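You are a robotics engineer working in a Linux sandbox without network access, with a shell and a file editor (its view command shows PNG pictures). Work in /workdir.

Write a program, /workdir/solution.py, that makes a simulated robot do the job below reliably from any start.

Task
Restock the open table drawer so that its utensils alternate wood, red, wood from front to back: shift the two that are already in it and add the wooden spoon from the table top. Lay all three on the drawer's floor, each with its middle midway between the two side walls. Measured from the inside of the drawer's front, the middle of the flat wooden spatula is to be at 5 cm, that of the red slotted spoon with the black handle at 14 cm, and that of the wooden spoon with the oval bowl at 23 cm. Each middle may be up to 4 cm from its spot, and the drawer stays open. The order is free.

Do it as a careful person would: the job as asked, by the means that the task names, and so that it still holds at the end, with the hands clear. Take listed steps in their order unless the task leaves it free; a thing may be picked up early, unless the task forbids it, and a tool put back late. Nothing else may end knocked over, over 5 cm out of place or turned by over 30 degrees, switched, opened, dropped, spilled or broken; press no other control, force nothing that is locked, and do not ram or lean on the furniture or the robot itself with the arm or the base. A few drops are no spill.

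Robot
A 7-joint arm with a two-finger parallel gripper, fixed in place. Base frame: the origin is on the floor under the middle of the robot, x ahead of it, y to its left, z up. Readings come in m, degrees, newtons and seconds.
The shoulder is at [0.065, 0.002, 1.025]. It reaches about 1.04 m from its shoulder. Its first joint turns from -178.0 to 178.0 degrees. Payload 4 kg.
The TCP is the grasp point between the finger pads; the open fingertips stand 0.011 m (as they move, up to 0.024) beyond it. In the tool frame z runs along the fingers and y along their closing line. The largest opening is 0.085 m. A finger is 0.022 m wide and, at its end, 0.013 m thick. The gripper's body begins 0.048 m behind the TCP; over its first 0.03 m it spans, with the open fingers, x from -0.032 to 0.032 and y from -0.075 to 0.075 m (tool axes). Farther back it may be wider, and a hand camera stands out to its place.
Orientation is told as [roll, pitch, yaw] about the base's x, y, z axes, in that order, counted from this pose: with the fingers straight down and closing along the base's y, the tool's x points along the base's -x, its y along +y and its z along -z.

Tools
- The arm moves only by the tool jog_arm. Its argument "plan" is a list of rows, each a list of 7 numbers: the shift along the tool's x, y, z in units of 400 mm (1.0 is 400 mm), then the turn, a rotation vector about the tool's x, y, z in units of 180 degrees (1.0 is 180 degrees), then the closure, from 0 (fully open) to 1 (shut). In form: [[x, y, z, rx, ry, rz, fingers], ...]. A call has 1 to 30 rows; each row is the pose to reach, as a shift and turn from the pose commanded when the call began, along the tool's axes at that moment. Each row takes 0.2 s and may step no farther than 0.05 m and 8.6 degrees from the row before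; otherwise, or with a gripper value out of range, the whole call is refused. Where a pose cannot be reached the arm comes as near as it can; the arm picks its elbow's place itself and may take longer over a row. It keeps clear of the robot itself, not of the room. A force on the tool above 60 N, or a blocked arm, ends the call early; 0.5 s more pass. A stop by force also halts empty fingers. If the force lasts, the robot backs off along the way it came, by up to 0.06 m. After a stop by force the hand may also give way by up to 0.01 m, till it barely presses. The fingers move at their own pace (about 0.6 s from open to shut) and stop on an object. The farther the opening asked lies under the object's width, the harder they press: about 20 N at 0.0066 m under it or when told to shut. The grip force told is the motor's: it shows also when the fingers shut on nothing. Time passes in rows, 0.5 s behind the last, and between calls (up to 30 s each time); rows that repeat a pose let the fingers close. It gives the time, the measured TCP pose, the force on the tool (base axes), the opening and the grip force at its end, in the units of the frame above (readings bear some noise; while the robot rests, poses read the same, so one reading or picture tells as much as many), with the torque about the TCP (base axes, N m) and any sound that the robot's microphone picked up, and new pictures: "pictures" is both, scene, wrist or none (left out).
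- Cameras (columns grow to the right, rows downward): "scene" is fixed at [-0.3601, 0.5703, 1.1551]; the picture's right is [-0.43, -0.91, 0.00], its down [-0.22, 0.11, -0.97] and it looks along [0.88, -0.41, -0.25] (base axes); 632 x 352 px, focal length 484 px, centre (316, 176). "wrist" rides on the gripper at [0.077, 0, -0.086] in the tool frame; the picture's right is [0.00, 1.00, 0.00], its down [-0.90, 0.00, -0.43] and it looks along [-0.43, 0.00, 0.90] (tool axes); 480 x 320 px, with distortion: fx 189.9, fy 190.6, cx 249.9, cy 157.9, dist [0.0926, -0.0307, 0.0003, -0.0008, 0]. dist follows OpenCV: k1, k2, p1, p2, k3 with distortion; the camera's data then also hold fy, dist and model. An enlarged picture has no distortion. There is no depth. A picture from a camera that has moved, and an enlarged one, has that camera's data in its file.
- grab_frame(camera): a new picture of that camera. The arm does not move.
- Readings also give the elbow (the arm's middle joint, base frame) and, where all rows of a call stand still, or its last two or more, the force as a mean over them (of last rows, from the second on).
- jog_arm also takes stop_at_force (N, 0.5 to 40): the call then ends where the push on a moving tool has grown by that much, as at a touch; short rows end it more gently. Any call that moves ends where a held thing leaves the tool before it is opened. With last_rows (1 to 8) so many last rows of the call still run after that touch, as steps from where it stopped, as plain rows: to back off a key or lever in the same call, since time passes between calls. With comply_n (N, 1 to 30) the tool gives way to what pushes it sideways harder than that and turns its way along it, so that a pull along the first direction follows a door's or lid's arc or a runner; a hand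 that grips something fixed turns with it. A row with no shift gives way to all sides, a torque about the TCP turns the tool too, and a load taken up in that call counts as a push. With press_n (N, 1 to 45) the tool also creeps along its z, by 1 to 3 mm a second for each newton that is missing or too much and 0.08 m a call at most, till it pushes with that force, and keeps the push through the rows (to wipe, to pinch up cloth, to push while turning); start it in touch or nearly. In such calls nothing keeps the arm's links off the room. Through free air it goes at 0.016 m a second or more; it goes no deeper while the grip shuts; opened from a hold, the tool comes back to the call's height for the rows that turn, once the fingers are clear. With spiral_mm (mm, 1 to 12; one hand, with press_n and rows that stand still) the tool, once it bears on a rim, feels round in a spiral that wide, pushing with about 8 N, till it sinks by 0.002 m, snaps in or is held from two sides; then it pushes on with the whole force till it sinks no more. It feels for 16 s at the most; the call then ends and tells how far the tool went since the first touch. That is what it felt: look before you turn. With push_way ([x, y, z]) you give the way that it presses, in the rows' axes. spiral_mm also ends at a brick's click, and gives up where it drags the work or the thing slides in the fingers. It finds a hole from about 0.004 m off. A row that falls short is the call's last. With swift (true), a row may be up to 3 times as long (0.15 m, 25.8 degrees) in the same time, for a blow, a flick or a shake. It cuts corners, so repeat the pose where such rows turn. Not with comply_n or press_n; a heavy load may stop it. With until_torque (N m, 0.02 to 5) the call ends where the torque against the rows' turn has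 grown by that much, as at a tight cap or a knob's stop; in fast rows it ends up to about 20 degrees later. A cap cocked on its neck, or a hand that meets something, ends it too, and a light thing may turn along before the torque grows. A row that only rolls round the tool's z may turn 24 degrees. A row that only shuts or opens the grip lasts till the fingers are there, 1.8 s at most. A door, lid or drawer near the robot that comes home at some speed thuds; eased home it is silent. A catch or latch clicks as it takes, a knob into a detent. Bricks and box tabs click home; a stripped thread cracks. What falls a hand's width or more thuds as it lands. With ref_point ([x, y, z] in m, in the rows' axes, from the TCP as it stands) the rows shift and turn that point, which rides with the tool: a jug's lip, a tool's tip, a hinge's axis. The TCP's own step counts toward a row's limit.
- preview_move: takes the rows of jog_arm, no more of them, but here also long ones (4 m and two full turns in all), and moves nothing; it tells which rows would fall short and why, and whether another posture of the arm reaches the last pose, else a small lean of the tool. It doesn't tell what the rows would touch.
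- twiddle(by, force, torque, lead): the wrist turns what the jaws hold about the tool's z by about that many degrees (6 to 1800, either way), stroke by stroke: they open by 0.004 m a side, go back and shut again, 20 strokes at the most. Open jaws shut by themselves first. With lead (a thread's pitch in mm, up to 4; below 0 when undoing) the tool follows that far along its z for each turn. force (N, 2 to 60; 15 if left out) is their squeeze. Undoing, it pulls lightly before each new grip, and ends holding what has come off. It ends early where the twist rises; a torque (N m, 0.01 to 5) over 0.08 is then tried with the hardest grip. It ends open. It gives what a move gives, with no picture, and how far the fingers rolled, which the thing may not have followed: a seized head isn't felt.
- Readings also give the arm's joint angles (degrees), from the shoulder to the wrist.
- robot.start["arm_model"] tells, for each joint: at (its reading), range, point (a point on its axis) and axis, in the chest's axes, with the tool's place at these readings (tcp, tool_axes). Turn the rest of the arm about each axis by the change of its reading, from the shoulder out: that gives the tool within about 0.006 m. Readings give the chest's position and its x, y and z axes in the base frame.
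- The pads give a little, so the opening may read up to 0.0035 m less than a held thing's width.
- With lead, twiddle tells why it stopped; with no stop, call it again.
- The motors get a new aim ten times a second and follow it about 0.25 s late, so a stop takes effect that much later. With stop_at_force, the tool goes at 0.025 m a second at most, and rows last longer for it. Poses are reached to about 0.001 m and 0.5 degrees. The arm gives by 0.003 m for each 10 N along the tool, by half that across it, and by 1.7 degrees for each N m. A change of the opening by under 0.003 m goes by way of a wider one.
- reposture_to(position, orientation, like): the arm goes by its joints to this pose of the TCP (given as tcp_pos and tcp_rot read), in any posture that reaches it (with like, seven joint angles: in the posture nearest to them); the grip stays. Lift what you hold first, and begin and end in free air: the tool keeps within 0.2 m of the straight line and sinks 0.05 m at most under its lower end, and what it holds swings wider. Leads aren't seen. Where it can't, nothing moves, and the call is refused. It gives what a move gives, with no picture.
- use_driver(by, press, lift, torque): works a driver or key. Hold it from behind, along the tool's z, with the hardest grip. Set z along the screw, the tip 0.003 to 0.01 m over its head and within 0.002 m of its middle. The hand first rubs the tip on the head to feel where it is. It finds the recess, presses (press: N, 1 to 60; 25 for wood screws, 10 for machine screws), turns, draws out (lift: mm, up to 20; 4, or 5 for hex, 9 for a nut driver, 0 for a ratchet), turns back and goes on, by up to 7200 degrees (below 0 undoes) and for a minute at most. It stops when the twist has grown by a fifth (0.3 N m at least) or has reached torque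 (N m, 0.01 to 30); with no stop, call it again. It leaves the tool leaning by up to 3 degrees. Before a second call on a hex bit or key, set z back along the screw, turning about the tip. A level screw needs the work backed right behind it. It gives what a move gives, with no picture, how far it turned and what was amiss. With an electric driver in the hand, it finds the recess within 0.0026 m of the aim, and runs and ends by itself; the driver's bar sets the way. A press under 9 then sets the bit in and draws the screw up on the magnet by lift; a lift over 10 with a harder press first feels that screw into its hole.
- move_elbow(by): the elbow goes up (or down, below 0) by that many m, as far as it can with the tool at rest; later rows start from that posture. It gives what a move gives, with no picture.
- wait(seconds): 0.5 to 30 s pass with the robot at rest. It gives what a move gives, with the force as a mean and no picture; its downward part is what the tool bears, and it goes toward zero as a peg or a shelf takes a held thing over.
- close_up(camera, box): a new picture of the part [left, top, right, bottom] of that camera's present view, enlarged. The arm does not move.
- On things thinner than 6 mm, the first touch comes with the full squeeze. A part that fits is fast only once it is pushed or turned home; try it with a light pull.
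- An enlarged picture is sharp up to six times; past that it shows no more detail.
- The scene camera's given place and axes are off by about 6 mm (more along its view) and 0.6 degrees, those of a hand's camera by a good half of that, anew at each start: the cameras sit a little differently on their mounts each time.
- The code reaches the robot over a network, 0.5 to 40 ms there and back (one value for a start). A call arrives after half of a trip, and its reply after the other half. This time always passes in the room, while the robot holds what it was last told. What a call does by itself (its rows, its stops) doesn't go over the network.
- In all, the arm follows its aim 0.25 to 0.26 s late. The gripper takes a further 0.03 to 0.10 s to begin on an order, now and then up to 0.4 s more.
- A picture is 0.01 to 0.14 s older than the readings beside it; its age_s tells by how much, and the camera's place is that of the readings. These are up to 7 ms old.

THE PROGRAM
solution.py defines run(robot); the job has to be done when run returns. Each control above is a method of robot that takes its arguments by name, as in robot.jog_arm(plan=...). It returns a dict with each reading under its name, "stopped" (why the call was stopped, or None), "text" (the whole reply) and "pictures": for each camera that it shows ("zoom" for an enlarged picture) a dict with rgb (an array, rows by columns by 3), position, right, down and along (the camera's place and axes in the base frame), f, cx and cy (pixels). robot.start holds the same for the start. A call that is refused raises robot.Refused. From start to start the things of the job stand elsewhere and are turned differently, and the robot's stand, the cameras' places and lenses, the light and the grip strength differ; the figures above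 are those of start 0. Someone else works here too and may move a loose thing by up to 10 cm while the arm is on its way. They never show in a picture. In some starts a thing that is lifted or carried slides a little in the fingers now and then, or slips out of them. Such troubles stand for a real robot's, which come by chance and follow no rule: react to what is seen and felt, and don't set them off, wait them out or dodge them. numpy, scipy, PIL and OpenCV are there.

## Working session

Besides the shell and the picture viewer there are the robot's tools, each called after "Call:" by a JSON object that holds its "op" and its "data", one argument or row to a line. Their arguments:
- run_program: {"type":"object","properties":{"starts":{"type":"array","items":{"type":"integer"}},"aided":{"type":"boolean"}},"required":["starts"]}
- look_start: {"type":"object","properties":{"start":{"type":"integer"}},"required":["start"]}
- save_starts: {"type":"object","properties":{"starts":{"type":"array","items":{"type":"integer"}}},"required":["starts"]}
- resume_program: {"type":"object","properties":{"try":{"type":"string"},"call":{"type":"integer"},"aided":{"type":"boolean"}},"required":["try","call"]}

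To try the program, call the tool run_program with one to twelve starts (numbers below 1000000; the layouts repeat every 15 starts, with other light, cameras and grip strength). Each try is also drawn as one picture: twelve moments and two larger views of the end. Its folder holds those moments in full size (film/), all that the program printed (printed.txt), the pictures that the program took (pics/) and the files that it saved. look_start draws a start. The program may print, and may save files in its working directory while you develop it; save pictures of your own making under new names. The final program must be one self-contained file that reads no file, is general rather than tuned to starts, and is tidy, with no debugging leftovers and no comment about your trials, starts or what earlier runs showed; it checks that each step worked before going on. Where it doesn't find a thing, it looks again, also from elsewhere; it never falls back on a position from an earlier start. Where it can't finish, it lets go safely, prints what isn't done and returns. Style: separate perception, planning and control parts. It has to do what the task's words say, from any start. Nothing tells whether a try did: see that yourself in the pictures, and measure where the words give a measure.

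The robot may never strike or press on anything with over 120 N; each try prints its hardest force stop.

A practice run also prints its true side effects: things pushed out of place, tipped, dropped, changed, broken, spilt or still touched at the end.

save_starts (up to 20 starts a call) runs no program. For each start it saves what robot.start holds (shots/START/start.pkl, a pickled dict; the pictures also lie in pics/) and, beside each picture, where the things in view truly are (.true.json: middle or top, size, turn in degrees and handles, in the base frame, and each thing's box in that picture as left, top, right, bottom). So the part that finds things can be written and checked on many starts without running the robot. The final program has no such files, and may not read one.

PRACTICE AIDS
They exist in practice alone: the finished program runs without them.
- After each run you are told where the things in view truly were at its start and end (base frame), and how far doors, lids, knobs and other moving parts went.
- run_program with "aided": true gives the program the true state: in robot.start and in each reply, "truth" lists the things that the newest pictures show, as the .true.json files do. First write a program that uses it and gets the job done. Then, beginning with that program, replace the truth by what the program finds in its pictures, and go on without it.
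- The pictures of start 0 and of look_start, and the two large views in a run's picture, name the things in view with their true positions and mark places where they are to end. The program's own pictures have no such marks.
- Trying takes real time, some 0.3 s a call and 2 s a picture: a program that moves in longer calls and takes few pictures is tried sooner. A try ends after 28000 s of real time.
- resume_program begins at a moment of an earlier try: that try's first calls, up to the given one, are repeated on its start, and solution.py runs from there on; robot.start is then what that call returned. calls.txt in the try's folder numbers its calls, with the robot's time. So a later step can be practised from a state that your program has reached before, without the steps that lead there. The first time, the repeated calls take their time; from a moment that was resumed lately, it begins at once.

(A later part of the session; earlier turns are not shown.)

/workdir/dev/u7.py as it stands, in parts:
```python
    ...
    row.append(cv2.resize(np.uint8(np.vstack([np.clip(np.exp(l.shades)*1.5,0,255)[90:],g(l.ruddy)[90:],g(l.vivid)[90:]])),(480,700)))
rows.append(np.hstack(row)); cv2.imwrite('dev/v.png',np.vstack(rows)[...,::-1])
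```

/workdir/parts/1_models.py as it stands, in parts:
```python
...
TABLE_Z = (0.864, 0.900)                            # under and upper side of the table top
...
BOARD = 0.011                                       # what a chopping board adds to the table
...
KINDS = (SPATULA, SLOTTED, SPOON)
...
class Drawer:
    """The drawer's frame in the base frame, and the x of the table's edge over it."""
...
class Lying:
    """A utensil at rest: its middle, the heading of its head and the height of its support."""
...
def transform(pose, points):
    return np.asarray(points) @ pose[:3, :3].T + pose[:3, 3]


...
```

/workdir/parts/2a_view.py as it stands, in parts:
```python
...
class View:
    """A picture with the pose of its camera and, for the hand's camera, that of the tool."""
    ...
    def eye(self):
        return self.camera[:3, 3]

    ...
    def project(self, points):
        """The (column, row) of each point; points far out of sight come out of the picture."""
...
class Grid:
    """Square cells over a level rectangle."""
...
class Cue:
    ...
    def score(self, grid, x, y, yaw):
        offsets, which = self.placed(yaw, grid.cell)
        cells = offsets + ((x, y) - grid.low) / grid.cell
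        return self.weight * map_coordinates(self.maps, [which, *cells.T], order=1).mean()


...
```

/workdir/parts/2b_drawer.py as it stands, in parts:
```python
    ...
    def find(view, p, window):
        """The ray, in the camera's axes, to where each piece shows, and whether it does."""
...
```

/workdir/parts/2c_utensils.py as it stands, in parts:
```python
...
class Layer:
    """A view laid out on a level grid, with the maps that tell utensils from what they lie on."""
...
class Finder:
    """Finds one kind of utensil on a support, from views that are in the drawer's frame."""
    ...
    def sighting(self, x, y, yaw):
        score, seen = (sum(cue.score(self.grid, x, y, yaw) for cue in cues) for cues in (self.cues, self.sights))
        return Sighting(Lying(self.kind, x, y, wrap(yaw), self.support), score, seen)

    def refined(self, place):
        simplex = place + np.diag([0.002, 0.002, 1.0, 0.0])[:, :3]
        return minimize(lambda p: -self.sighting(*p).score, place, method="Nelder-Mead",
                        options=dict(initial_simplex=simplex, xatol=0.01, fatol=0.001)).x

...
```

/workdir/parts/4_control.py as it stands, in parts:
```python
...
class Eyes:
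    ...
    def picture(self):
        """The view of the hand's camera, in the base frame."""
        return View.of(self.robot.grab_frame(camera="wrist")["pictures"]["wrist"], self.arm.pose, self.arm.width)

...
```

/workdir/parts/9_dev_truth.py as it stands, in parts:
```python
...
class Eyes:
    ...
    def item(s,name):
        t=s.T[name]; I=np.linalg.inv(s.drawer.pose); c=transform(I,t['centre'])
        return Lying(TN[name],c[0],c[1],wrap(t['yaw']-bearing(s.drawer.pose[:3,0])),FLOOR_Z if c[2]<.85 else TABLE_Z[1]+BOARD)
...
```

```bash
cd /workdir && cat parts/2a_view.py parts/2b_drawer.py parts/2c_utensils.py; cat dev/lib.py; ls dev
```

```text
# ======================================================================================
# Perception: pictures and shape matching
# ======================================================================================

@dataclass(frozen=True)
class View:
    """A picture with the pose of its camera and, for the hand's camera, that of the tool."""
    picture: dict
    camera: np.ndarray
    tool: np.ndarray = None
    opening: float = MAX_OPENING

    @classmethod
    def of(cls, picture, *hand):
        axes = np.column_stack([picture["right"], picture["down"], picture["along"]])
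        return cls(picture, pose_of(picture["position"], axes), *hand)

    def seen_from(self, frame, correction=np.eye(4)):
        """The same view in another frame, with the camera corrected in its own axes."""
        into = np.linalg.inv(frame)
        return replace(self, camera=into @ self.camera @ correction,
                       tool=None if self.tool is None else into @ self.tool)

    @property
    def eye(self):
        return self.camera[:3, 3]

    @property
    def size(self):
        return np.array(self.picture["rgb"].shape[1::-1])

    @property
    def colours(self):
        return np.float32(self.picture["rgb"])

    def project(self, points):
        """The (column, row) of each point; points far out of sight come out of the picture."""
        lens = self.picture
        x, y, z = np.moveaxis((points - self.eye) @ self.camera[:3, :3], -1, 0)
        z = np.maximum(z, np.hypot(x, y) / 1.8 + 1e-6)
        x, y = x / z, y / z
        if lens.get("dist") is not None:
            k1, k2, p1, p2, k3 = lens["dist"]
            r = x * x + y * y
            gain = 1 + k1 * r + k2 * r ** 2 + k3 * r ** 3
            x, y = (x * gain + 2 * p1 * x * y + p2 * (r + 2 * x * x),
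                    y * gain + 2 * p2 * x * y + p1 * (r + 2 * y * y))
        return np.stack([lens["cx"] + lens["f"] * x, lens["cy"] + lens.get("fy", lens["f"]) * y], axis=-1)

    def sees(self, points):
        """Which points are in the picture and not behind the hand."""
        pixels = self.project(points)
        seen = ((pixels > 2) & (pixels < self.size - 2)).all(axis=-1)
        seen &= (points - self.eye) @ self.camera[:3, 2] > 0
        if self.tool is not None:
            seen &= ~Boxes.hand(self.tool, self.opening).hide(points, self.eye, 0.003)
        return seen


def sample(image, pixels):
    """An image's values at a two-dimensional array of (column, row) places."""
    return cv2.remap(image, np.float32(pixels - 0.5), None, cv2.INTER_LINEAR, borderMode=cv2.BORDER_REPLICATE)


def blur(image, sigma):
    return cv2.GaussianBlur(image, (0, 0), sigma)


class Grid:
    """Square cells over a level rectangle."""

    def __init__(self, low, high, cell):
        self.low, self.cell = np.array(low[:2], float), cell
        self.xy = np.stack(np.meshgrid(*(np.arange(a, b, cell) for a, b in zip(low[:2], high)), indexing="ij"), -1)
        self.shape = self.xy.shape[:2]

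    def at(self, z):
        return np.dstack([self.xy, np.full(self.shape, z)])


@dataclass
class Cue:
    """What pictures say for points of a shape: a map over a grid for each of a circle of directions."""
    weight: float
    maps: np.ndarray                # values from -1 to 1, and 0 where nothing is seen
    points: np.ndarray              # in the shape's own frame
    directions: np.ndarray = 0.0    # those of the shape's outline at the points

    def placed(self, yaw, cell):
        """The points' offsets in cells, and the map that holds for each, with the shape turned."""
        count = len(self.maps)
        which = np.rint((self.directions + yaw) / 360 * count).astype(int) % count
        return self.points[:, :2] @ turn(UP, yaw)[:2, :2].T / cell, np.broadcast_to(which, len(self.points))

    def score(self, grid, x, y, yaw):
        offsets, which = self.placed(yaw, grid.cell)
        cells = offsets + ((x, y) - grid.low) / grid.cell
        return self.weight * map_coordinates(self.maps, [which, *cells.T], order=1).mean()


def best_matches(cues, grid, yaws, count, apart):
    """The (x, y, yaw) at which a shape fits best, no two of them nearly the same."""
    rows, columns = grid.shape
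    pad = int(max(np.linalg.norm(cue.points[:, :2], axis=1).max() for cue in cues) / grid.cell) + 2
    padded = [np.pad(np.float32(cue.maps * cue.weight / len(cue.points)), ((0, 0), (pad, pad), (pad, pad)))
              for cue in cues]
    peaks = []
    for yaw in yaws:
        score = np.zeros(grid.shape, np.float32)
        for cue, maps in zip(cues, padded):
            offsets, which = cue.placed(yaw, grid.cell)
            for (i, j), k in zip(np.rint(offsets).astype(int) + pad, which):
                score += maps[k, i:i + rows, j:j + columns]
        tops = np.argwhere(score >= cv2.dilate(score, np.ones((7, 7))))
        peaks += [(score[i, j], *grid.xy[i, j], yaw) for i, j in tops[np.argsort(-score[tuple(tops.T)])[:count]]]
    best = []
    for _, x, y, yaw in sorted(peaks, reverse=True):
        if len(best) < count and all(np.hypot(x - b[0], y - b[1]) + 0.003 * abs(wrap(yaw - b[2])) > apart
                                     for b in best):
            best.append((x, y, yaw))
    return best


# ======================================================================================
# Perception: the drawer
# ======================================================================================

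def woodiness(colours):
    """1 where a colour is that of wood, -1 where it is grey or the floor's dull brown."""
    red, green, blue = np.moveaxis(blur(colours, 1.5), -1, 0)
    return np.clip(((green - blue) / (red + 8) - 0.17) / 0.05, -1, 1)


def line_maps(view, points, count=36):
    """How well the picture shows a line at each point of a grid, for each direction."""
    shades = blur(np.log(view.colours + 12), 1.0)
    down, right = np.gradient(shades, axis=(0, 1))
    tensor = np.dstack([(a * b).mean(axis=2) for a, b in ((right, right), (right, down), (down, down))])
    pixels = view.project(points)
    uu, uv, vv = np.moveaxis(sample(blur(tensor, 2.0), pixels), -1, 0)
    step_x, step_y = np.gradient(pixels, axis=(0, 1))
    seen, maps = view.sees(points), []
    for angle in np.arange(count // 2) * 2 * np.pi / count:
        u, v = np.moveaxis(np.cos(angle) * step_x + np.sin(angle) * step_y, -1, 0)
        along = (uu * u * u + 2 * uv * u * v + vv * v * v) / (u * u + v * v + 1e-12)
        maps.append(seen * np.maximum((uu + vv - 12 * along) / (uu + vv + 0.04 ** 2), 0))
    return np.float32(maps + maps)


def guess_drawers(views):
    """Where views (base frame) suggest an open drawer round the robot, the likeliest first."""
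    grid = Grid((-1.2, -1.2), (1.2, 1.2), 0.01)
    side = HALF_WIDTH + WALL / 2

    def lines(z, weight, *ends):
        points = [line_points(a, b, 0.025) for a, b in ends]
        directions = np.concatenate([[bearing(p[-1] - p[0])] * len(p) for p in points])
        maps = np.mean([line_maps(view, grid.at(z)) for view in views], axis=0)
        return Cue(weight, maps, np.vstack(points), directions)

    def wood(z, weight, *ends):
        points, plane = np.vstack([line_points(a, b, 0.05) for a, b in ends]), grid.at(z)
        maps = np.mean([view.sees(plane) * sample(woodiness(view.colours), view.project(plane))
                        for view in views], axis=0)
        return Cue(weight, maps[None], points)

    def sides(y):
        return [((0, s * y), (EDGE_X - 0.04, s * y)) for s in (-1, 1)]

    def across(x, half=PANEL_HALF):
        return (x, -half), (x, half)

    cues = [lines(RIM_Z, 1.5, *sides(side)),
            lines(PANEL_Z[1], 0.8, across((PANEL_X - WALL) / 2)),
            lines(TABLE_Z[1], 1.3, across(EDGE_X, 0.4)),
            wood(RIM_Z, 1.5, *sides(side - 0.03), across(0.01, side - 0.03)),
            wood(TABLE_Z[1], 0.7, across(EDGE_X + 0.02, 0.4)),
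            wood(RIM_Z, -0.5, *sides(side + 0.04), across(PANEL_X - 0.04))]
    return [Drawer(pose_of((x, y, 0), turn(UP, yaw)), EDGE_X)
            for x, y, yaw in best_matches(cues, grid, range(0, 360, 3), count=8, apart=0.1)]


def silhouettes(edge):
    """Short pieces of the outlines of the drawer and the table, as seen from over the drawer.

    Returns their middles and their level normals, which point away from the wood.
    """
    side = HALF_WIDTH + WALL - BEVEL
    lines = [((0.03, s * side, RIM_Z), (EDGE_X - 0.03, s * side, RIM_Z), (0, s, 0)) for s in (-1, 1)]
    lines += [((x, -0.22, z), (x, 0.22, z), (-1, 0, 0))
              for x, z in ((PANEL_X + BEVEL, PANEL_Z[1]), (edge, TABLE_Z[0]))]
    return (np.vstack([np.linspace(a, b, 10) for a, b, _ in lines]),
            np.repeat([normal for *_, normal in lines], 10, axis=0).astype(float))


def outline_steps(view, middles, normals, offsets):
    """How steeply the wood ends at each offset from each piece of an outline; 0 where unseen."""
    red, _, blue = np.moveaxis(np.log(blur(view.colours, 0.7) + 12), -1, 0)
    along = np.cross(UP, normals)[:, None, None] * np.linspace(-0.012, 0.012, 9)[:, None, None]
    points = middles[:, None, None] + along + normals[:, None, None] * offsets[:, None]
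    warmth = sample(red - blue / 2, view.project(points).reshape(-1, len(offsets), 2))
    steps = -np.gradient(warmth.reshape(points.shape[:3]).mean(axis=1), offsets, axis=1)
    return steps * view.sees(points).all(axis=1)


def align_drawer(view, drawer, reach):
    """The drawer's pose within `reach` of a guess at which its outlines fit a view best."""
    middles, normals = silhouettes(drawer.edge)
    offsets = np.arange(-2 * reach, 2 * reach, 0.001)
    steps = outline_steps(view.seen_from(drawer.pose), middles, normals, offsets)
    steps = sum(np.tanh(cv2.GaussianBlur(steps, (61, 1), sigma) * sigma / 200) for sigma in (3, 9))
    shifts, spins = np.arange(-reach, reach, 0.003), np.arange(-2 * reach, 2 * reach, 0.01)
    moves = np.stack(np.meshgrid(shifts, shifts, spins), -1).reshape(-1, 3)
    effects = np.column_stack([normals[:, :2], np.cross(middles, normals)[:, 2]])
    score = sum(np.interp(moves @ effect, offsets, step) for effect, step in zip(effects, steps))
    x, y, spin = moves[np.argmax(score)]
    return replace(drawer, pose=drawer.pose @ pose_of((x, y, 0), turn(UP, np.degrees(spin))))


def fit_drawer(views, drawer):
    """Fits the drawer's pose, and the error of the camera's mounting, to the hand's views.

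    Returns the drawer, the camera's correction and the share of the worst outline that fits.
    """
    def unpack(p):
        pose = drawer.pose @ pose_of((p[0], p[1], 0), turn(UP, np.degrees(p[2])))
        return Drawer(pose, drawer.edge + p[3]), pose_of(p[4:7], Rotation.from_rotvec(p[7:]).as_matrix())

    def find(view, p, window):
        """The ray, in the camera's axes, to where each piece shows, and whether it does."""
        guess, correction = unpack(p)
        view = view.seen_from(guess.pose, correction)
        middles, normals = silhouettes(guess.edge)
        offsets = np.arange(-window, window, 0.0005)
        steps = outline_steps(view, middles, normals, offsets)
        points = middles + normals * offsets[steps.argmax(axis=1), None]
        return (points - view.eye) @ view.camera[:3, :3], steps.max(axis=1) > 20, view.sees(middles)

    def misses(p, found):
        guess, correction = unpack(p)
        middles, normals = silhouettes(guess.edge)
        rows = []
        for view, (rays, clear, _) in zip(views, found):
            view = view.seen_from(guess.pose, correction)
            planes = np.cross(middles - view.eye, np.cross(UP, normals))
            planes /= np.linalg.norm(planes, axis=1, keepdims=True)
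            rows.append(np.where(clear, (planes * (rays @ view.camera[:3, :3].T)).sum(axis=1), 0.01))
        return np.array(rows)

    spread = np.array([1, 1, 1, 0.004] + [0.003] * 3 + [0.006] * 3)
    p = np.zeros(10)
    for window in (0.016, 0.008, 0.004):
        found = [find(view, p, window) for view in views]
        p = least_squares(lambda q: np.append(np.tanh(misses(q, found) / 0.003) * 2, q / spread), p).x
    fitting = (np.abs(misses(p, found)) < 0.002).reshape(len(views), 4, -1).sum(axis=(0, 2))
    seen = np.reshape([seen for *_, seen in found], (len(views), 4, -1)).sum(axis=(0, 2))
    return *unpack(p), (fitting / np.maximum(seen, 4)).min()


# ======================================================================================
# Perception: the utensils
# ======================================================================================

BLACK_END = -0.041      # the station at which the slotted spoon's black handle ends
PALE_WOOD = 0.7         # log(red / blue) of a wooden utensil: between a white board's and the table's
CLEAR_ENOUGH = 0.42     # the least clearness at which a sighting counts


@dataclass
class Sighting:
    item: Lying
    score: float        # 1 for a whole outline that is as clear as can be
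    seen: float         # the share of the outline that was in sight

    @property
    def clearness(self):
        return self.score / max(self.seen, 0.4)


def outline(kind):
    """Evenly spaced points counterclockwise round a utensil, and the outline's direction there."""
    half = np.array(kind.profile)[:, :2]
    ring = np.vstack([half * (1, -1), half[-2::-1]])
    length = np.append(0, np.cumsum(np.linalg.norm(np.diff(ring, axis=0), axis=1)))

    def at(distances):
        return np.column_stack([np.interp(distances % length[-1], length, part) for part in ring.T])

    distances = np.arange(0, length[-1], 0.006)
    return at(distances), np.array([bearing(step) for step in at(distances + 0.002) - at(distances - 0.002)])


class Layer:
    """A view laid out on a level grid, with the maps that tell utensils from what they lie on."""

    DIRECTIONS = np.arange(24) * 2 * np.pi / 24

    def __init__(self, view, grid, z, edge):
        points = grid.at(z)
        self.seen = view.sees(points) & ~Boxes.furniture(edge).hide(points, view.eye, 0.002)
        self.in_drawer = z < RIM_Z
        self.shades = np.log(sample(blur(view.colours, 0.6), view.project(points)) + 6)
        red, green, blue = np.moveaxis(self.shades, -1, 0)
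        self.bright, self.vivid = red, red - blue
        self.ruddy = red - 1.5 * green + 0.5 * blue     # shadows hardly show in this mix
        self.red = np.clip((self.over_usual(self.ruddy) - 0.25) / 0.1, -1, 1) * self.seen
        self.black = np.clip((-self.over_usual(self.bright + self.vivid) - 0.8) / 0.25, -1, 1) * self.seen

    def usual(self, image):
        return np.median(image[..., self.seen]) if self.seen.any() else 0.0

    def over_usual(self, image):
        return image - self.usual(image)

    def slopes(self, image, sigma):
        """For each direction, the image's slope across it to the left, and along it."""
        dx, dy = np.gradient(blur(image, sigma), axis=(0, 1))
        cos, sin = (np.float32(f(self.DIRECTIONS)).reshape(-1, *[1] * image.ndim) for f in (np.cos, np.sin))
        return dy * cos - dx * sin, dx * cos + dy * sin

    def edges(self):
        """How clearly an edge runs in each direction."""
        across, along = ((slope ** 2).mean(axis=-1) for slope in self.slopes(self.shades, 0.5))
        return np.maximum((across - 3 * along) / (across + along + 0.025 ** 2), 0) * self.seen

    def steps(self, image, sigma, least):
        """How clearly the image is higher on the left of each direction than on its right."""
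        across, _ = self.slopes(image, sigma)
        return np.tanh(across / max(5 * self.usual(np.abs(across)), least)) * self.seen

    def outline_maps(self, kind):
        if not kind.wooden:
            return (self.edges() + self.steps(np.maximum(self.red, self.black), 1.0, 0.3)) / 2
        if not self.in_drawer:
            return (self.edges() + self.steps(-np.abs(self.vivid - PALE_WOOD), 0.7, 0.04)) / 2
        maps = self.edges() + self.steps(self.ruddy, 1.0, 0.004) + self.steps(self.bright, 0.5, 0.04)
        return maps / 3 * (cv2.dilate(self.red, np.ones((5, 5))) < 0)


class Finder:
    """Finds one kind of utensil on a support, from views that are in the drawer's frame."""

    def __init__(self, kind, views, grid, support, edge):
        self.kind, self.grid, self.support = kind, grid, support
        self.cues, self.sights = [], []
        points, directions = outline(kind)
        for part in (points[:, 0] > kind.neck, points[:, 0] <= kind.neck):      # the head, the handle
            layers = [Layer(view, grid, support + kind.height(points[part, 0]).mean(), edge) for view in views]
            maps = self.merged(layers, lambda layer: layer.outline_maps(kind))
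            self.cues.append(Cue(0.5, maps, points[part], directions[part]))
            self.sights.append(Cue(0.5, self.merged(layers, lambda layer: [layer.seen]), points[part]))
        if support < RIM_Z:
            self.cues += self.colour_cues(self.merged(layers, lambda layer: [layer.red]),
                                          self.merged(layers, lambda layer: [layer.black]))

    @staticmethod
    def merged(layers, maps_of):
        """The mean of the maps of those layers that show a place."""
        count = np.sum([layer.seen for layer in layers], axis=0)
        return np.float32(np.sum([maps_of(layer) for layer in layers], axis=0) / np.maximum(count, 1))

    def colour_cues(self, red, black):
        """Penalties for the wrong colour along the utensil's middle line."""
        line = line_points((0.01 - self.kind.half_length, 0), (self.kind.half_length - 0.01, 0), 0.015)
        if self.kind.wooden:
            return [Cue(-0.5, np.maximum(np.maximum(red, black), 0), line)]
        return [Cue(0.25, np.minimum(black, 0), line[line[:, 0] < BLACK_END]),
                Cue(0.25, np.minimum(red, 0), line[line[:, 0] > BLACK_END])]

    def sighting(self, x, y, yaw):
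        score, seen = (sum(cue.score(self.grid, x, y, yaw) for cue in cues) for cues in (self.cues, self.sights))
        return Sighting(Lying(self.kind, x, y, wrap(yaw), self.support), score, seen)

    def refined(self, place):
        simplex = place + np.diag([0.002, 0.002, 1.0, 0.0])[:, :3]
        return minimize(lambda p: -self.sighting(*p).score, place, method="Nelder-Mead",
                        options=dict(initial_simplex=simplex, xatol=0.01, fatol=0.001)).x

    def find(self, yaw_step):
        """The sightings that are clear enough, the best first."""
        places = best_matches(self.cues, self.grid, range(0, 360, yaw_step), count=3, apart=0.03)
        sightings = [self.sighting(*self.refined(place)) for place in places]
        return sorted((s for s in sightings if s.clearness > CLEAR_ENOUGH), key=lambda s: -s.score)


def coincide(a, b):
    """Whether two utensils are placed on one and the same handle."""
    boxes = Boxes.utensils([b])
    return np.mean([boxes.distance(a.at(station)[None]) < 0.004 for station in np.linspace(-0.14, 0.14, 15)]) > 0.4


def find_in_drawer(views, edge):
    """The sighting of each kind that views show in the drawer; no two claim the same thing."""
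    grid = Grid((0.0, -HALF_WIDTH), (DEPTH, HALF_WIDTH), 0.002)
    options = [[None, *Finder(kind, views, grid, FLOOR_Z, edge).find(2)] for kind in KINDS]
    choices = ([s for s in choice if s] for choice in itertools.product(*options))
    best = max((choice for choice in choices
                if not any(coincide(a.item, b.item) for a, b in itertools.combinations(choice, 2))),
               key=lambda choice: sum(s.score - 0.3 * s.seen for s in choice))
    return {s.item.kind: s for s in best}


def find_on_table(kind, view, middle, half_span, edge):
    """The best sighting on a stretch of the table, or None."""
    grid = Grid((edge - 0.1, middle - half_span), (edge + 0.55, middle + half_span), 0.003)
    return next(iter(Finder(kind, [view], grid, TABLE_Z[1] + BOARD, edge).find(3)), None)


def is_still_there(item, view, edge):
    """Whether a view from close by shows a utensil where it is thought to lie."""
    finder = Finder(item.kind, [view], Grid(item.at(0) - 0.2, item.at(0) + 0.2, 0.002), item.z, edge)

    def clearness(across, spin, along=0.0):
        x, y, _ = transform(item.pose, (0, across, 0)) + along * heading(item.yaw + spin)
        return finder.sighting(x, y, item.yaw + spin).clearness

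    line = max(itertools.product(np.arange(-0.008, 0.0081, 0.001), range(-3, 4)), key=lambda p: clearness(*p))
    here, slid = (max(clearness(*line, sign * along) for along in shifts for sign in (-1, 1))
                  for shifts in (np.arange(0, 0.01, 0.002), np.arange(0.03, 0.11, 0.004)))
    return here > max(0.35, slid - 0.05)
import pickle,glob,json,time,sys,os
for _p in ['1_models','2a_view','2b_drawer','2c_utensils','3_planning']:
    if os.path.exists(f'parts/{_p}.py'): exec(compile(open(f'parts/{_p}.py').read(),_p,'exec'))
def tool_of(r): return pose_of(r['tcp_pos'],Rotation.from_euler('xyz',r['tcp_rot'],degrees=True).as_matrix()@np.diag([-1.,1,-1]))
def true_drawer(t):
    yaw=t['yaw']+90
    return pose_of(np.array([*t['top'][:2],0])-.2*heading(yaw),turn(UP,yaw))
def starts():
    for n in sorted(int(p.split('/')[1]) for p in glob.glob('shots/*')):
        S=pickle.load(open(f'shots/{n}/start.pkl','rb'))
        T={t['name']:t for f in glob.glob(f'shots/{n}/pics/*.true.json') for t in json.load(open(f))['things']}
        if 'spoon drawer' not in T: print(n,'no truth'); continue
        yield n,[View.of(S['pictures']['scene']),View.of(S['pictures']['wrist'],tool_of(S),S['grip_width'])],true_drawer(T['spoon drawer'])
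def logs(pat='runs/00[4-7]*/log.pkl'):
    for r in sorted(glob.glob(pat)):
        yield r.split('/')[1],pickle.load(open(r,'rb'))
def view_of(e): return View.of(e['pic']) if e['tag']=='start_scene' else View.of(e['pic'],e['tool'],e['w'])
TN={'wooden spatula':SPATULA,'slotted spoon':SLOTTED,'wooden spoon':SPOON}
def true_items(e):
    out={}
    for n,k in TN.items():
        if n in e['truth']:
            t=e['truth'][n]; c=transform(np.linalg.inv(e['drawer']),t['centre'])
            out[k]=Lying(k,c[0],c[1],wrap(t['yaw']-bearing(e['drawer'][:3,0])),FLOOR_Z if c[2]<.85 else TABLE_Z[1]+BOARD)
    return out
base.py
build.sh
c1.py
c2.py
c3.py
coarse.pkl
collect.py
f1.py
f2.py
geo.py
lib.py
m1.py
m2.py
m3.py
mont.py
ms0.png
ms1.png
mw.png
show.py
t1.py
t2.py
t3.py
t4.py
u0.py
u1.py
u2.py
u3.py
u4.py
u5.py
u6.py
u7.py
v.png
v2.png
```

View /workdir/runs/010_start60/film.png

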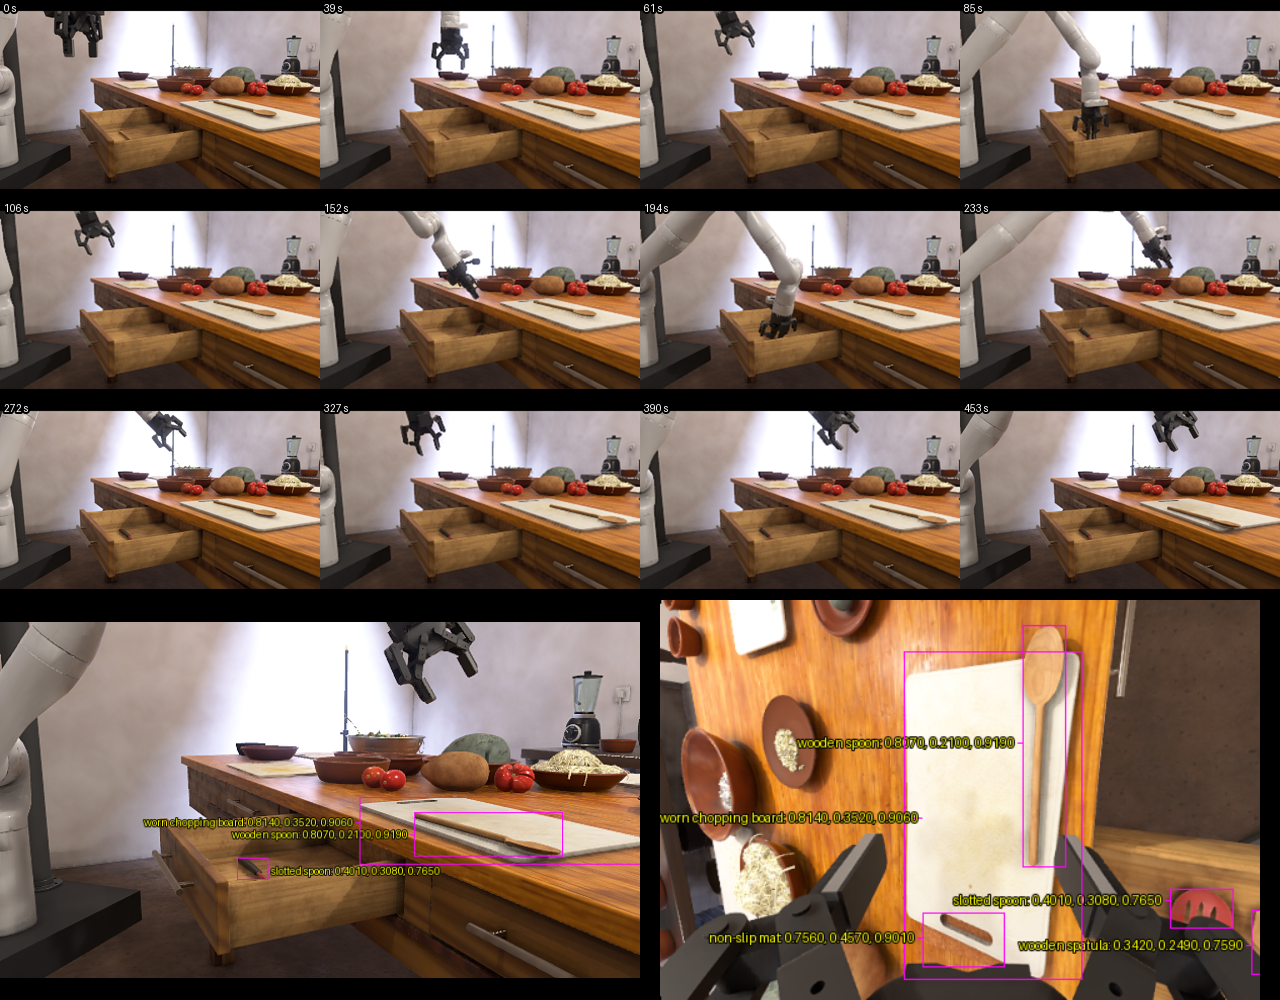

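```bash
cd /workdir && grep find_on_table runs/010_start5*/dbg.txt; cat runs/010_start54/dbg.txt | grep -v swing | grep -v ' go '; cat >> dev/lib.py <<'E'
KN={k.name:k for k in KINDS}
def unplain(v):
    if isinstance(v,dict):
        if 'view' in v: return View(**v['view'])
        if 'lying' in v: return Lying(KN[v['lying'][0]],*v['lying'][1:])
        if 'kind' in v: return KN[v['kind']]
        if 'drawer' in v: return Drawer(*v['drawer'])
    if isinstance(v,list): return [unplain(x) for x in v]
    return v
def log2(run): return [{k:unplain(v) for k,v in e.items()} for e in pickle.load(open(f'runs/{run}/log2.pkl','rb'))]
def montage(ims,cols,name,w=None):
    w=w or max(i.shape[1] for i in ims); ims=[cv2.resize(i,(w,int(i.shape[0]*w/i.shape[1])),interpolation=cv2.INTER_AREA) for i in ims]
    h=max(i.shape[0] for i in ims); out=np.zeros((-(-len(ims)//cols)*h,cols*w,3),np.uint8)
    for k,i in enumerate(ims): out[k//cols*h:k//cols*h+i.shape[0],k%cols*w:k%cols*w+w]=i
    cv2.imwrite(name,out[...,::-1])
def draw(view,items,cols=((0,255,0),(0,255,255),(255,0,255),(0,0,255)),im=None):
    im=np.ascontiguousarray(view.picture['rgb']).copy() if im is None else im
    for it,c in zip(items,itertools.cycle(cols)):
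        for p in view.project(transform(it.pose,it.kind.rim))[::2]: cv2.circle(im,(int(p[0]),int(p[1])),1,c,-1)
    return im
E
cat > dev/w1.py <<'E'
exec(open('dev/lib.py').read())
ims=[]
for e in log2(sys.argv[1]):
    if e['tag']=='find_on_table':
        kind,view,mid,span,edge=e['args']
        grid = Grid((edge - 0.1, mid - span), (edge + 0.55, mid + span), 0.003)
        r=Finder(kind, [view], grid, TABLE_Z[1] + BOARD, edge).find(3)
        print(e['time'],view.size,view.eye.round(2),[(round(s.item.x,3),round(s.item.y,3),round(s.item.yaw),round(s.score,2),round(s.seen,2)) for s in r])
        ims.append(draw(view,[s.item for s in r]))
montage(ims,4,'dev/v.png',480)
E
python3 dev/w1.py 010_start60
```

```text
runs/010_start50/dbg.txt:166 find_on_table  -> <den spoon 0.469 -0.235 -91.4 z0.911>c0.70/1.00 (3.1s)
runs/010_start50/dbg.txt:179 find_on_table  -> <den spoon 0.458 -0.262 -89.8 z0.911>c0.89/1.00 (1.6s)
runs/010_start54/dbg.txt:318 find_on_table  -> <den spoon 0.477 -0.273 -89.7 z0.911>c0.69/1.00 (2.5s)
runs/010_start54/dbg.txt:331 find_on_table  -> <den spoon 0.459 -0.261 -89.7 z0.911>c0.92/1.00 (1.7s)
6 fit_drawer  -> [Drawer [0.2649 0.4334] -0.03 e0.2864 top[0.465 0.433 0.   ], [ 0.      0.     -0.0001], 0.7143] (0.2s)
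23 fit_drawer  -> [Drawer [0.2619 0.4352] 0.09 e0.2861 top[0.462 0.436 0.   ], [ 0.0013 -0.0019 -0.0008], 0.8750] (0.4s)
25 find_in_drawer  -> [<n spatula 0.134 0.000 -90.4 z0.754>c0.67/1.00, <ted spoon 0.306 0.024 110.4 z0.754>c0.55/0.99] (5.2s)
do Transfer <n spatula 0.134 0.000 -90.4 z0.754> g[[0.0, 0.0, -1.0], [0.133, -0.01, 0.778]] p[[-0.342, -0.0, -0.94], [0.066, -0.01, 0.786]]
51 is_still_there  -> True (0.6s)
54 feel_down  -> 0.0000 (0.0s)
grasp SETBACK the fingers don't hold the wooden spatula [0.3, -0.5, 0.2] 0.0
do SETBACK the fingers don't hold the wooden spatula [-0.1, 0.5, 0.0] 0.0226
72 find_in_drawer  -> [<n spatula 0.040 0.036 -91.1 z0.754>c0.72/1.00, <ted spoon 0.307 0.025 113.3 z0.754>c0.61/0.92] (5.2s)
do Rake <n spatula 0.040 0.036 -91.1 z0.754> o0.0 [[-0.743, 0.0, -0.669], [0.029, 0.091, 0.778]] [[-0.342, 0.0, -0.94], [0.116, 0.091, 0.78]]
102 feel_down  -> -0.0007 (0.0s)
116 do  -> True (0.1s)
125 find_in_drawer  -> [<n spatula 0.098 0.027 -119.8 z0.754>c0.66/0.95, <ted spoon 0.308 0.026 112.5 z0.754>c0.57/0.96] (5.2s)
do Transfer <n spatula 0.098 0.027 -119.8 z0.754> g[[0.0, 0.0, -1.0], [0.093, 0.018, 0.778]] p[[-0.342, -0.0, -0.94], [0.066, -0.01, 0.786]]
150 is_still_there  -> True (0.5s)
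154 feel_down  -> -0.0001 (0.0s)
156 grasp  -> None (0.0s) 0.0116
162 feel_down  -> -0.0006 (0.0s)
172 do  -> True (0.6s)
177 find_in_drawer  -> [<n spatula 0.056 0.001 -90.1 z0.754>c0.66/1.00, <ted spoon 0.307 0.024 113.3 z0.754>c0.60/0.92] (5.6s)
do Rake <ted spoon 0.307 0.024 113.3 z0.754> o0.0 [[0.899, -0.0, -0.438], [0.309, 0.047, 0.774]] [[0.342, -0.0, -0.94], [0.22, 0.047, 0.78]]
206 feel_down  -> 0.0021 (0.0s)
220 do  -> True (0.1s)
228 find_in_drawer  -> [<n spatula 0.055 0.001 -90.2 z0.754>c0.66/1.00, <ted spoon 0.214 0.011 99.5 z0.754>c0.73/1.00] (4.9s)
do Transfer <ted spoon 0.214 0.011 99.5 z0.754> g[[0.171, 0.029, -0.985], [0.209, 0.021, 0.781]] p[[0.0, 0.0, -1.0], [0.14, 0.01, 0.779]]
247 is_still_there  -> True (0.5s)
250 feel_down  -> -0.0011 (0.0s)
252 grasp  -> None (0.0s) 0.0086
do SETBACK stopped in row 5: the held thing left the tool; the commanded pose is now the measured one [0.1, -0.2, 0.0] 0.0219
269 find_in_drawer  -> [<n spatula 0.056 0.001 -90.0 z0.754>c0.65/1.00, <ted spoon 0.216 0.011 100.4 z0.754>c0.79/1.00] (6.4s)
do Transfer <ted spoon 0.216 0.011 100.4 z0.754> g[[0.212, -0.224, -0.951], [0.211, 0.025, 0.783]] p[[-0.0, -0.259, -0.966], [0.14, 0.014, 0.781]]
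289 is_still_there  -> True (0.5s)
293 feel_down  -> -0.0010 (0.0s)
295 grasp  -> None (0.0s) 0.0091
302 feel_down  -> 0.0017 (0.0s)
313 do  -> True (0.6s)
318 find_in_drawer  -> [<n spatula 0.056 0.001 -90.0 z0.754>c0.65/1.00, <ted spoon 0.135 -0.002 90.3 z0.754>c0.75/1.00] (4.6s)
318 find_on_table  -> <den spoon 0.477 -0.273 -89.7 z0.911>c0.69/1.00 (2.5s)
331 find_on_table  -> <den spoon 0.459 -0.261 -89.7 z0.911>c0.92/1.00 (1.7s)
do Transfer <den spoon 0.459 -0.261 -89.7 z0.911> g[[0.087, 0.0, -0.996], [0.457, -0.271, 0.937]] p[[0.342, 0.0, -0.94], [0.218, -0.01, 0.786]]
340 is_still_there  -> True (0.4s)
344 feel_down  -> -0.0000 (0.0s)
346 grasp  -> None (0.0s) 0.0113
367 feel_down  -> 0.0014 (0.0s)
378 do  -> True (0.5s)
382 find_in_drawer  -> [<n spatula 0.055 0.001 -90.2 z0.754>c0.64/1.00, <ted spoon 0.135 -0.002 90.3 z0.754>c0.76/1.00, <den spoon 0.228 -0.002 -90.4 z0.754>c0.74/1.00] (5.7s)
208.0 [632 352] [-0.2  -0.92  1.1 ] [(np.float64(0.246), np.float64(-0.069), -88, np.float32(0.6), np.float32(1.0)), (np.float64(0.709), np.float64(0.256), -130, np.float32(0.58), np.float32(1.0)), (np.float64(0.694), np.float64(0.435), 62, np.float32(0.58), np.float32(1.0))]
218.6 [480 320] [ 0.1  -0.07  1.24] [(np.float64(0.599), np.float64(-0.117), 87, np.float32(0.52), np.float32(1.0)), (np.float64(0.595), np.float64(-0.193), -93, np.float32(0.49), np.float32(0.67)), (np.float64(0.605), np.float64(-0.026), 87, np.float32(0.48), np.float32(1.0))]
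223.4 [480 320] [ 0.29 -0.12  1.24] [(np.float64(0.611), np.float64(-0.027), 84, np.float32(0.51), np.float32(1.0)), (np.float64(0.601), np.float64(-0.125), 87, np.float32(0.47), np.float32(1.0)), (np.float64(0.602), np.float64(-0.184), -89, np.float32(0.46), np.float32(1.0))]
270.7 [480 320] [ 0.28 -0.03  1.24] []
270.7 [632 352] [-0.2  -0.92  1.1 ] [(np.float64(0.246), np.float64(-0.07), -88, np.float32(0.6), np.float32(1.0)), (np.float64(0.688), np.float64(0.322), 57, np.float32(0.59), np.float32(1.0)), (np.float64(0.713), np.float64(0.261), -130, np.float32(0.59), np.float32(1.0))]
278.4 [480 320] [ 0.1  -0.07  1.24] [(np.float64(0.592), np.float64(-0.126), 88, np.float32(0.55), np.float32(1.0)), (np.float64(0.592), np.float64(-0.192), -91, np.float32(0.55), np.float32(0.93)), (np.float64(0.301), np.float64(-0.117), -92, np.float32(0.5), np.float32(1.0))]
282.9 [480 320] [ 0.29 -0.13  1.24] [(np.float64(0.463), np.float64(-0.155), 88, np.float32(0.49), np.float32(1.0)), (np.float64(0.598), np.float64(-0.123), 87, np.float32(0.48), np.float32(1.0)), (np.float64(0.6), np.float64(-0.184), -89, np.float32(0.47), np.float32(1.0))]
337.3 [480 320] [ 0.24 -0.14  1.23] [(np.float64(0.597), np.float64(-0.238), -91, np.float32(0.6), np.float32(1.0)), (np.float64(0.6), np.float64(-0.196), -91, np.float32(0.58), np.float32(1.0)), (np.float64(0.6), np.float64(-0.146), 86, np.float32(0.58), np.float32(1.0))]
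341.6 [480 320] [ 0.24 -0.22  1.23] [(np.float64(0.597), np.float64(-0.244), -91, np.float32(0.58), np.float32(1.0)), (np.float64(0.6), np.float64(-0.15), 86, np.float32(0.58), np.float32(1.0)), (np.float64(0.595), np.float64(-0.309), -90, np.float32(0.53), np.float32(1.0))]
391.8 [480 320] [ 0.29 -0.24  1.24] [(np.float64(0.458), np.float64(-0.352), -90, np.float32(0.53), np.float32(0.58)), (np.float64(0.596), np.float64(-0.244), -91, np.float32(0.52), np.float32(1.0)), (np.float64(0.595), np.float64(-0.3), -90, np.float32(0.51), np.float32(1.0))]
396.7 [480 320] [ 0.29 -0.35  1.24] [(np.float64(0.46), np.float64(-0.359), -89, np.float32(0.88), np.float32(1.0)), (np.float64(0.596), np.float64(-0.254), -90, np.float32(0.51), np.float32(0.97)), (np.float64(0.463), np.float64(-0.36), 90, np.float32(0.5), np.float32(1.0))]
438.0 [480 320] [ 0.28 -0.36  1.24] [(np.float64(0.357), np.float64(-0.354), -90, np.float32(0.92), np.float32(1.0)), (np.float64(0.357), np.float64(-0.354), -90, np.float32(0.92), np.float32(1.0)), (np.float64(0.587), np.float64(-0.393), -93, np.float32(0.5), np.float32(1.0))]
```

View /workdir/dev/v.png

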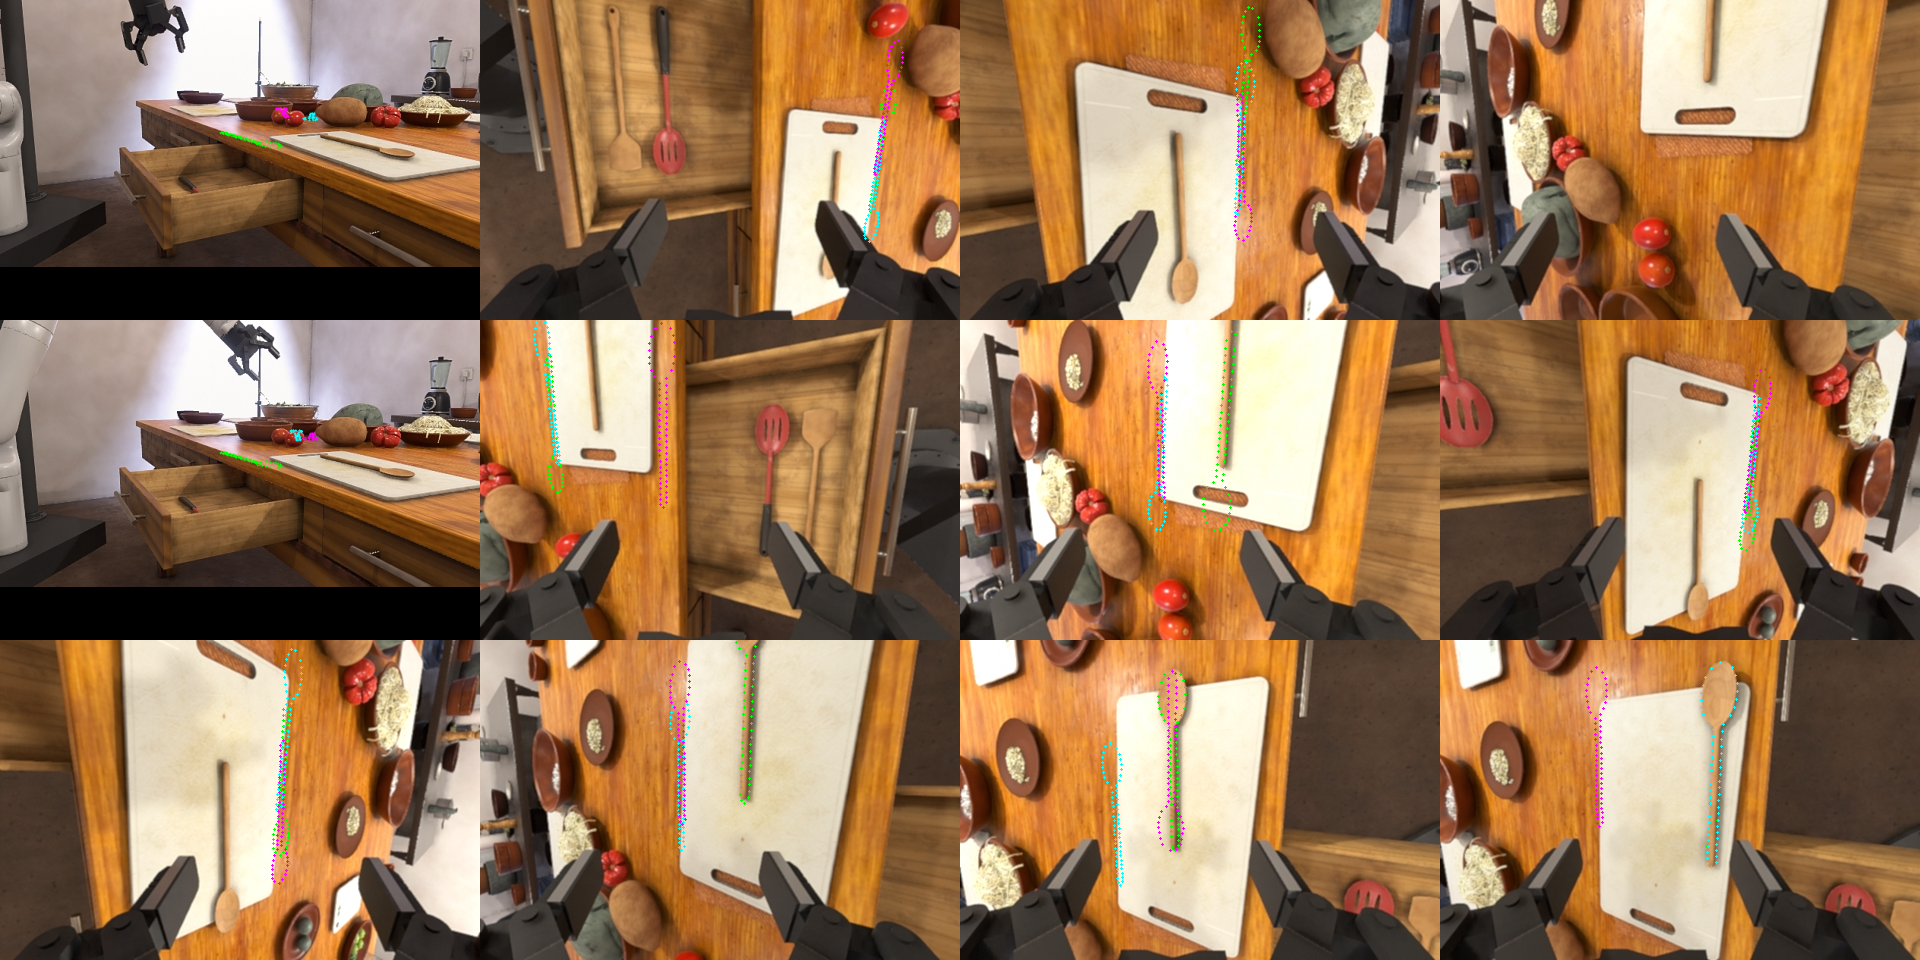

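```bash
cd /workdir && cat > dev/w2.py <<'E'
exec(open('dev/lib.py').read())
L=[e for e in log2('010_start60') if e['tag']=='find_on_table']
ims=[]
for i,y in ((0,-.262),(1,-.262),(2,-.262),(6,-.262),(7,-.355),(8,-.355)):
    kind,view,mid,span,edge=L[i]['args']
    grid = Grid((edge - 0.1, mid - span), (edge + 0.55, mid + span), 0.003)
    F=Finder(kind, [view], grid, TABLE_Z[1] + BOARD, edge)
    p=max(((x,yy,a) for x in np.arange(.44,.48,.002) for yy in np.arange(y-.03,y+.03,.004) for a in (-92,-90,-88)),key=lambda p:F.sighting(*p).score)
    s=F.sighting(*F.refined(np.array(p))); print(i,s.item.x,s.item.y,s.item.yaw,s.score,s.seen,[c.score(grid,s.item.x,s.item.y,s.item.yaw) for c in F.cues], view.opening)
    l=Layer(view,grid,.92,edge)
    im=np.clip(np.exp(l.shades)-6,0,255).astype(np.uint8); im[~l.seen]//=3
    ims.append(im[:,:300])
    ims.append(np.repeat(np.clip(l.vivid*128,0,255).astype(np.uint8)[:,:300,None],3,2))
montage(ims,4,'dev/v.png',480)
E
python3 dev/w2.py
```

```text
0 0.4522488713618508 -0.26616306777562604 -87.33612485427113 0.539549 1.0 [np.float32(0.2739602), np.float32(0.26558876)] 0.085
1 0.45838056108835035 -0.26032999669459567 -91.43884406953208 0.18364528 0.2027027 [np.float32(0.0), np.float32(0.18364528)] 0.0851
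2 0.460845399484932 -0.25536794078439196 -90.22632648628425 0.42826015 0.45942327 [np.float32(0.0), np.float32(0.42826015)] 0.0851
6 0.4600468107020387 -0.2553506066696297 -89.83781685250385 0.45440766 0.4864139 [np.float32(0.0), np.float32(0.45440766)] 0.085
7 0.4600438231498877 -0.35232480294930457 -88.85571808482135 0.33644083 0.36186963 [np.float32(0.0), np.float32(0.33644083)] 0.0852
8 0.45993171103464625 -0.3519807421954686 -89.76234756413288 0.53550565 0.58988357 [np.float32(0.07543438), np.float32(0.4600713)] 0.0852
```

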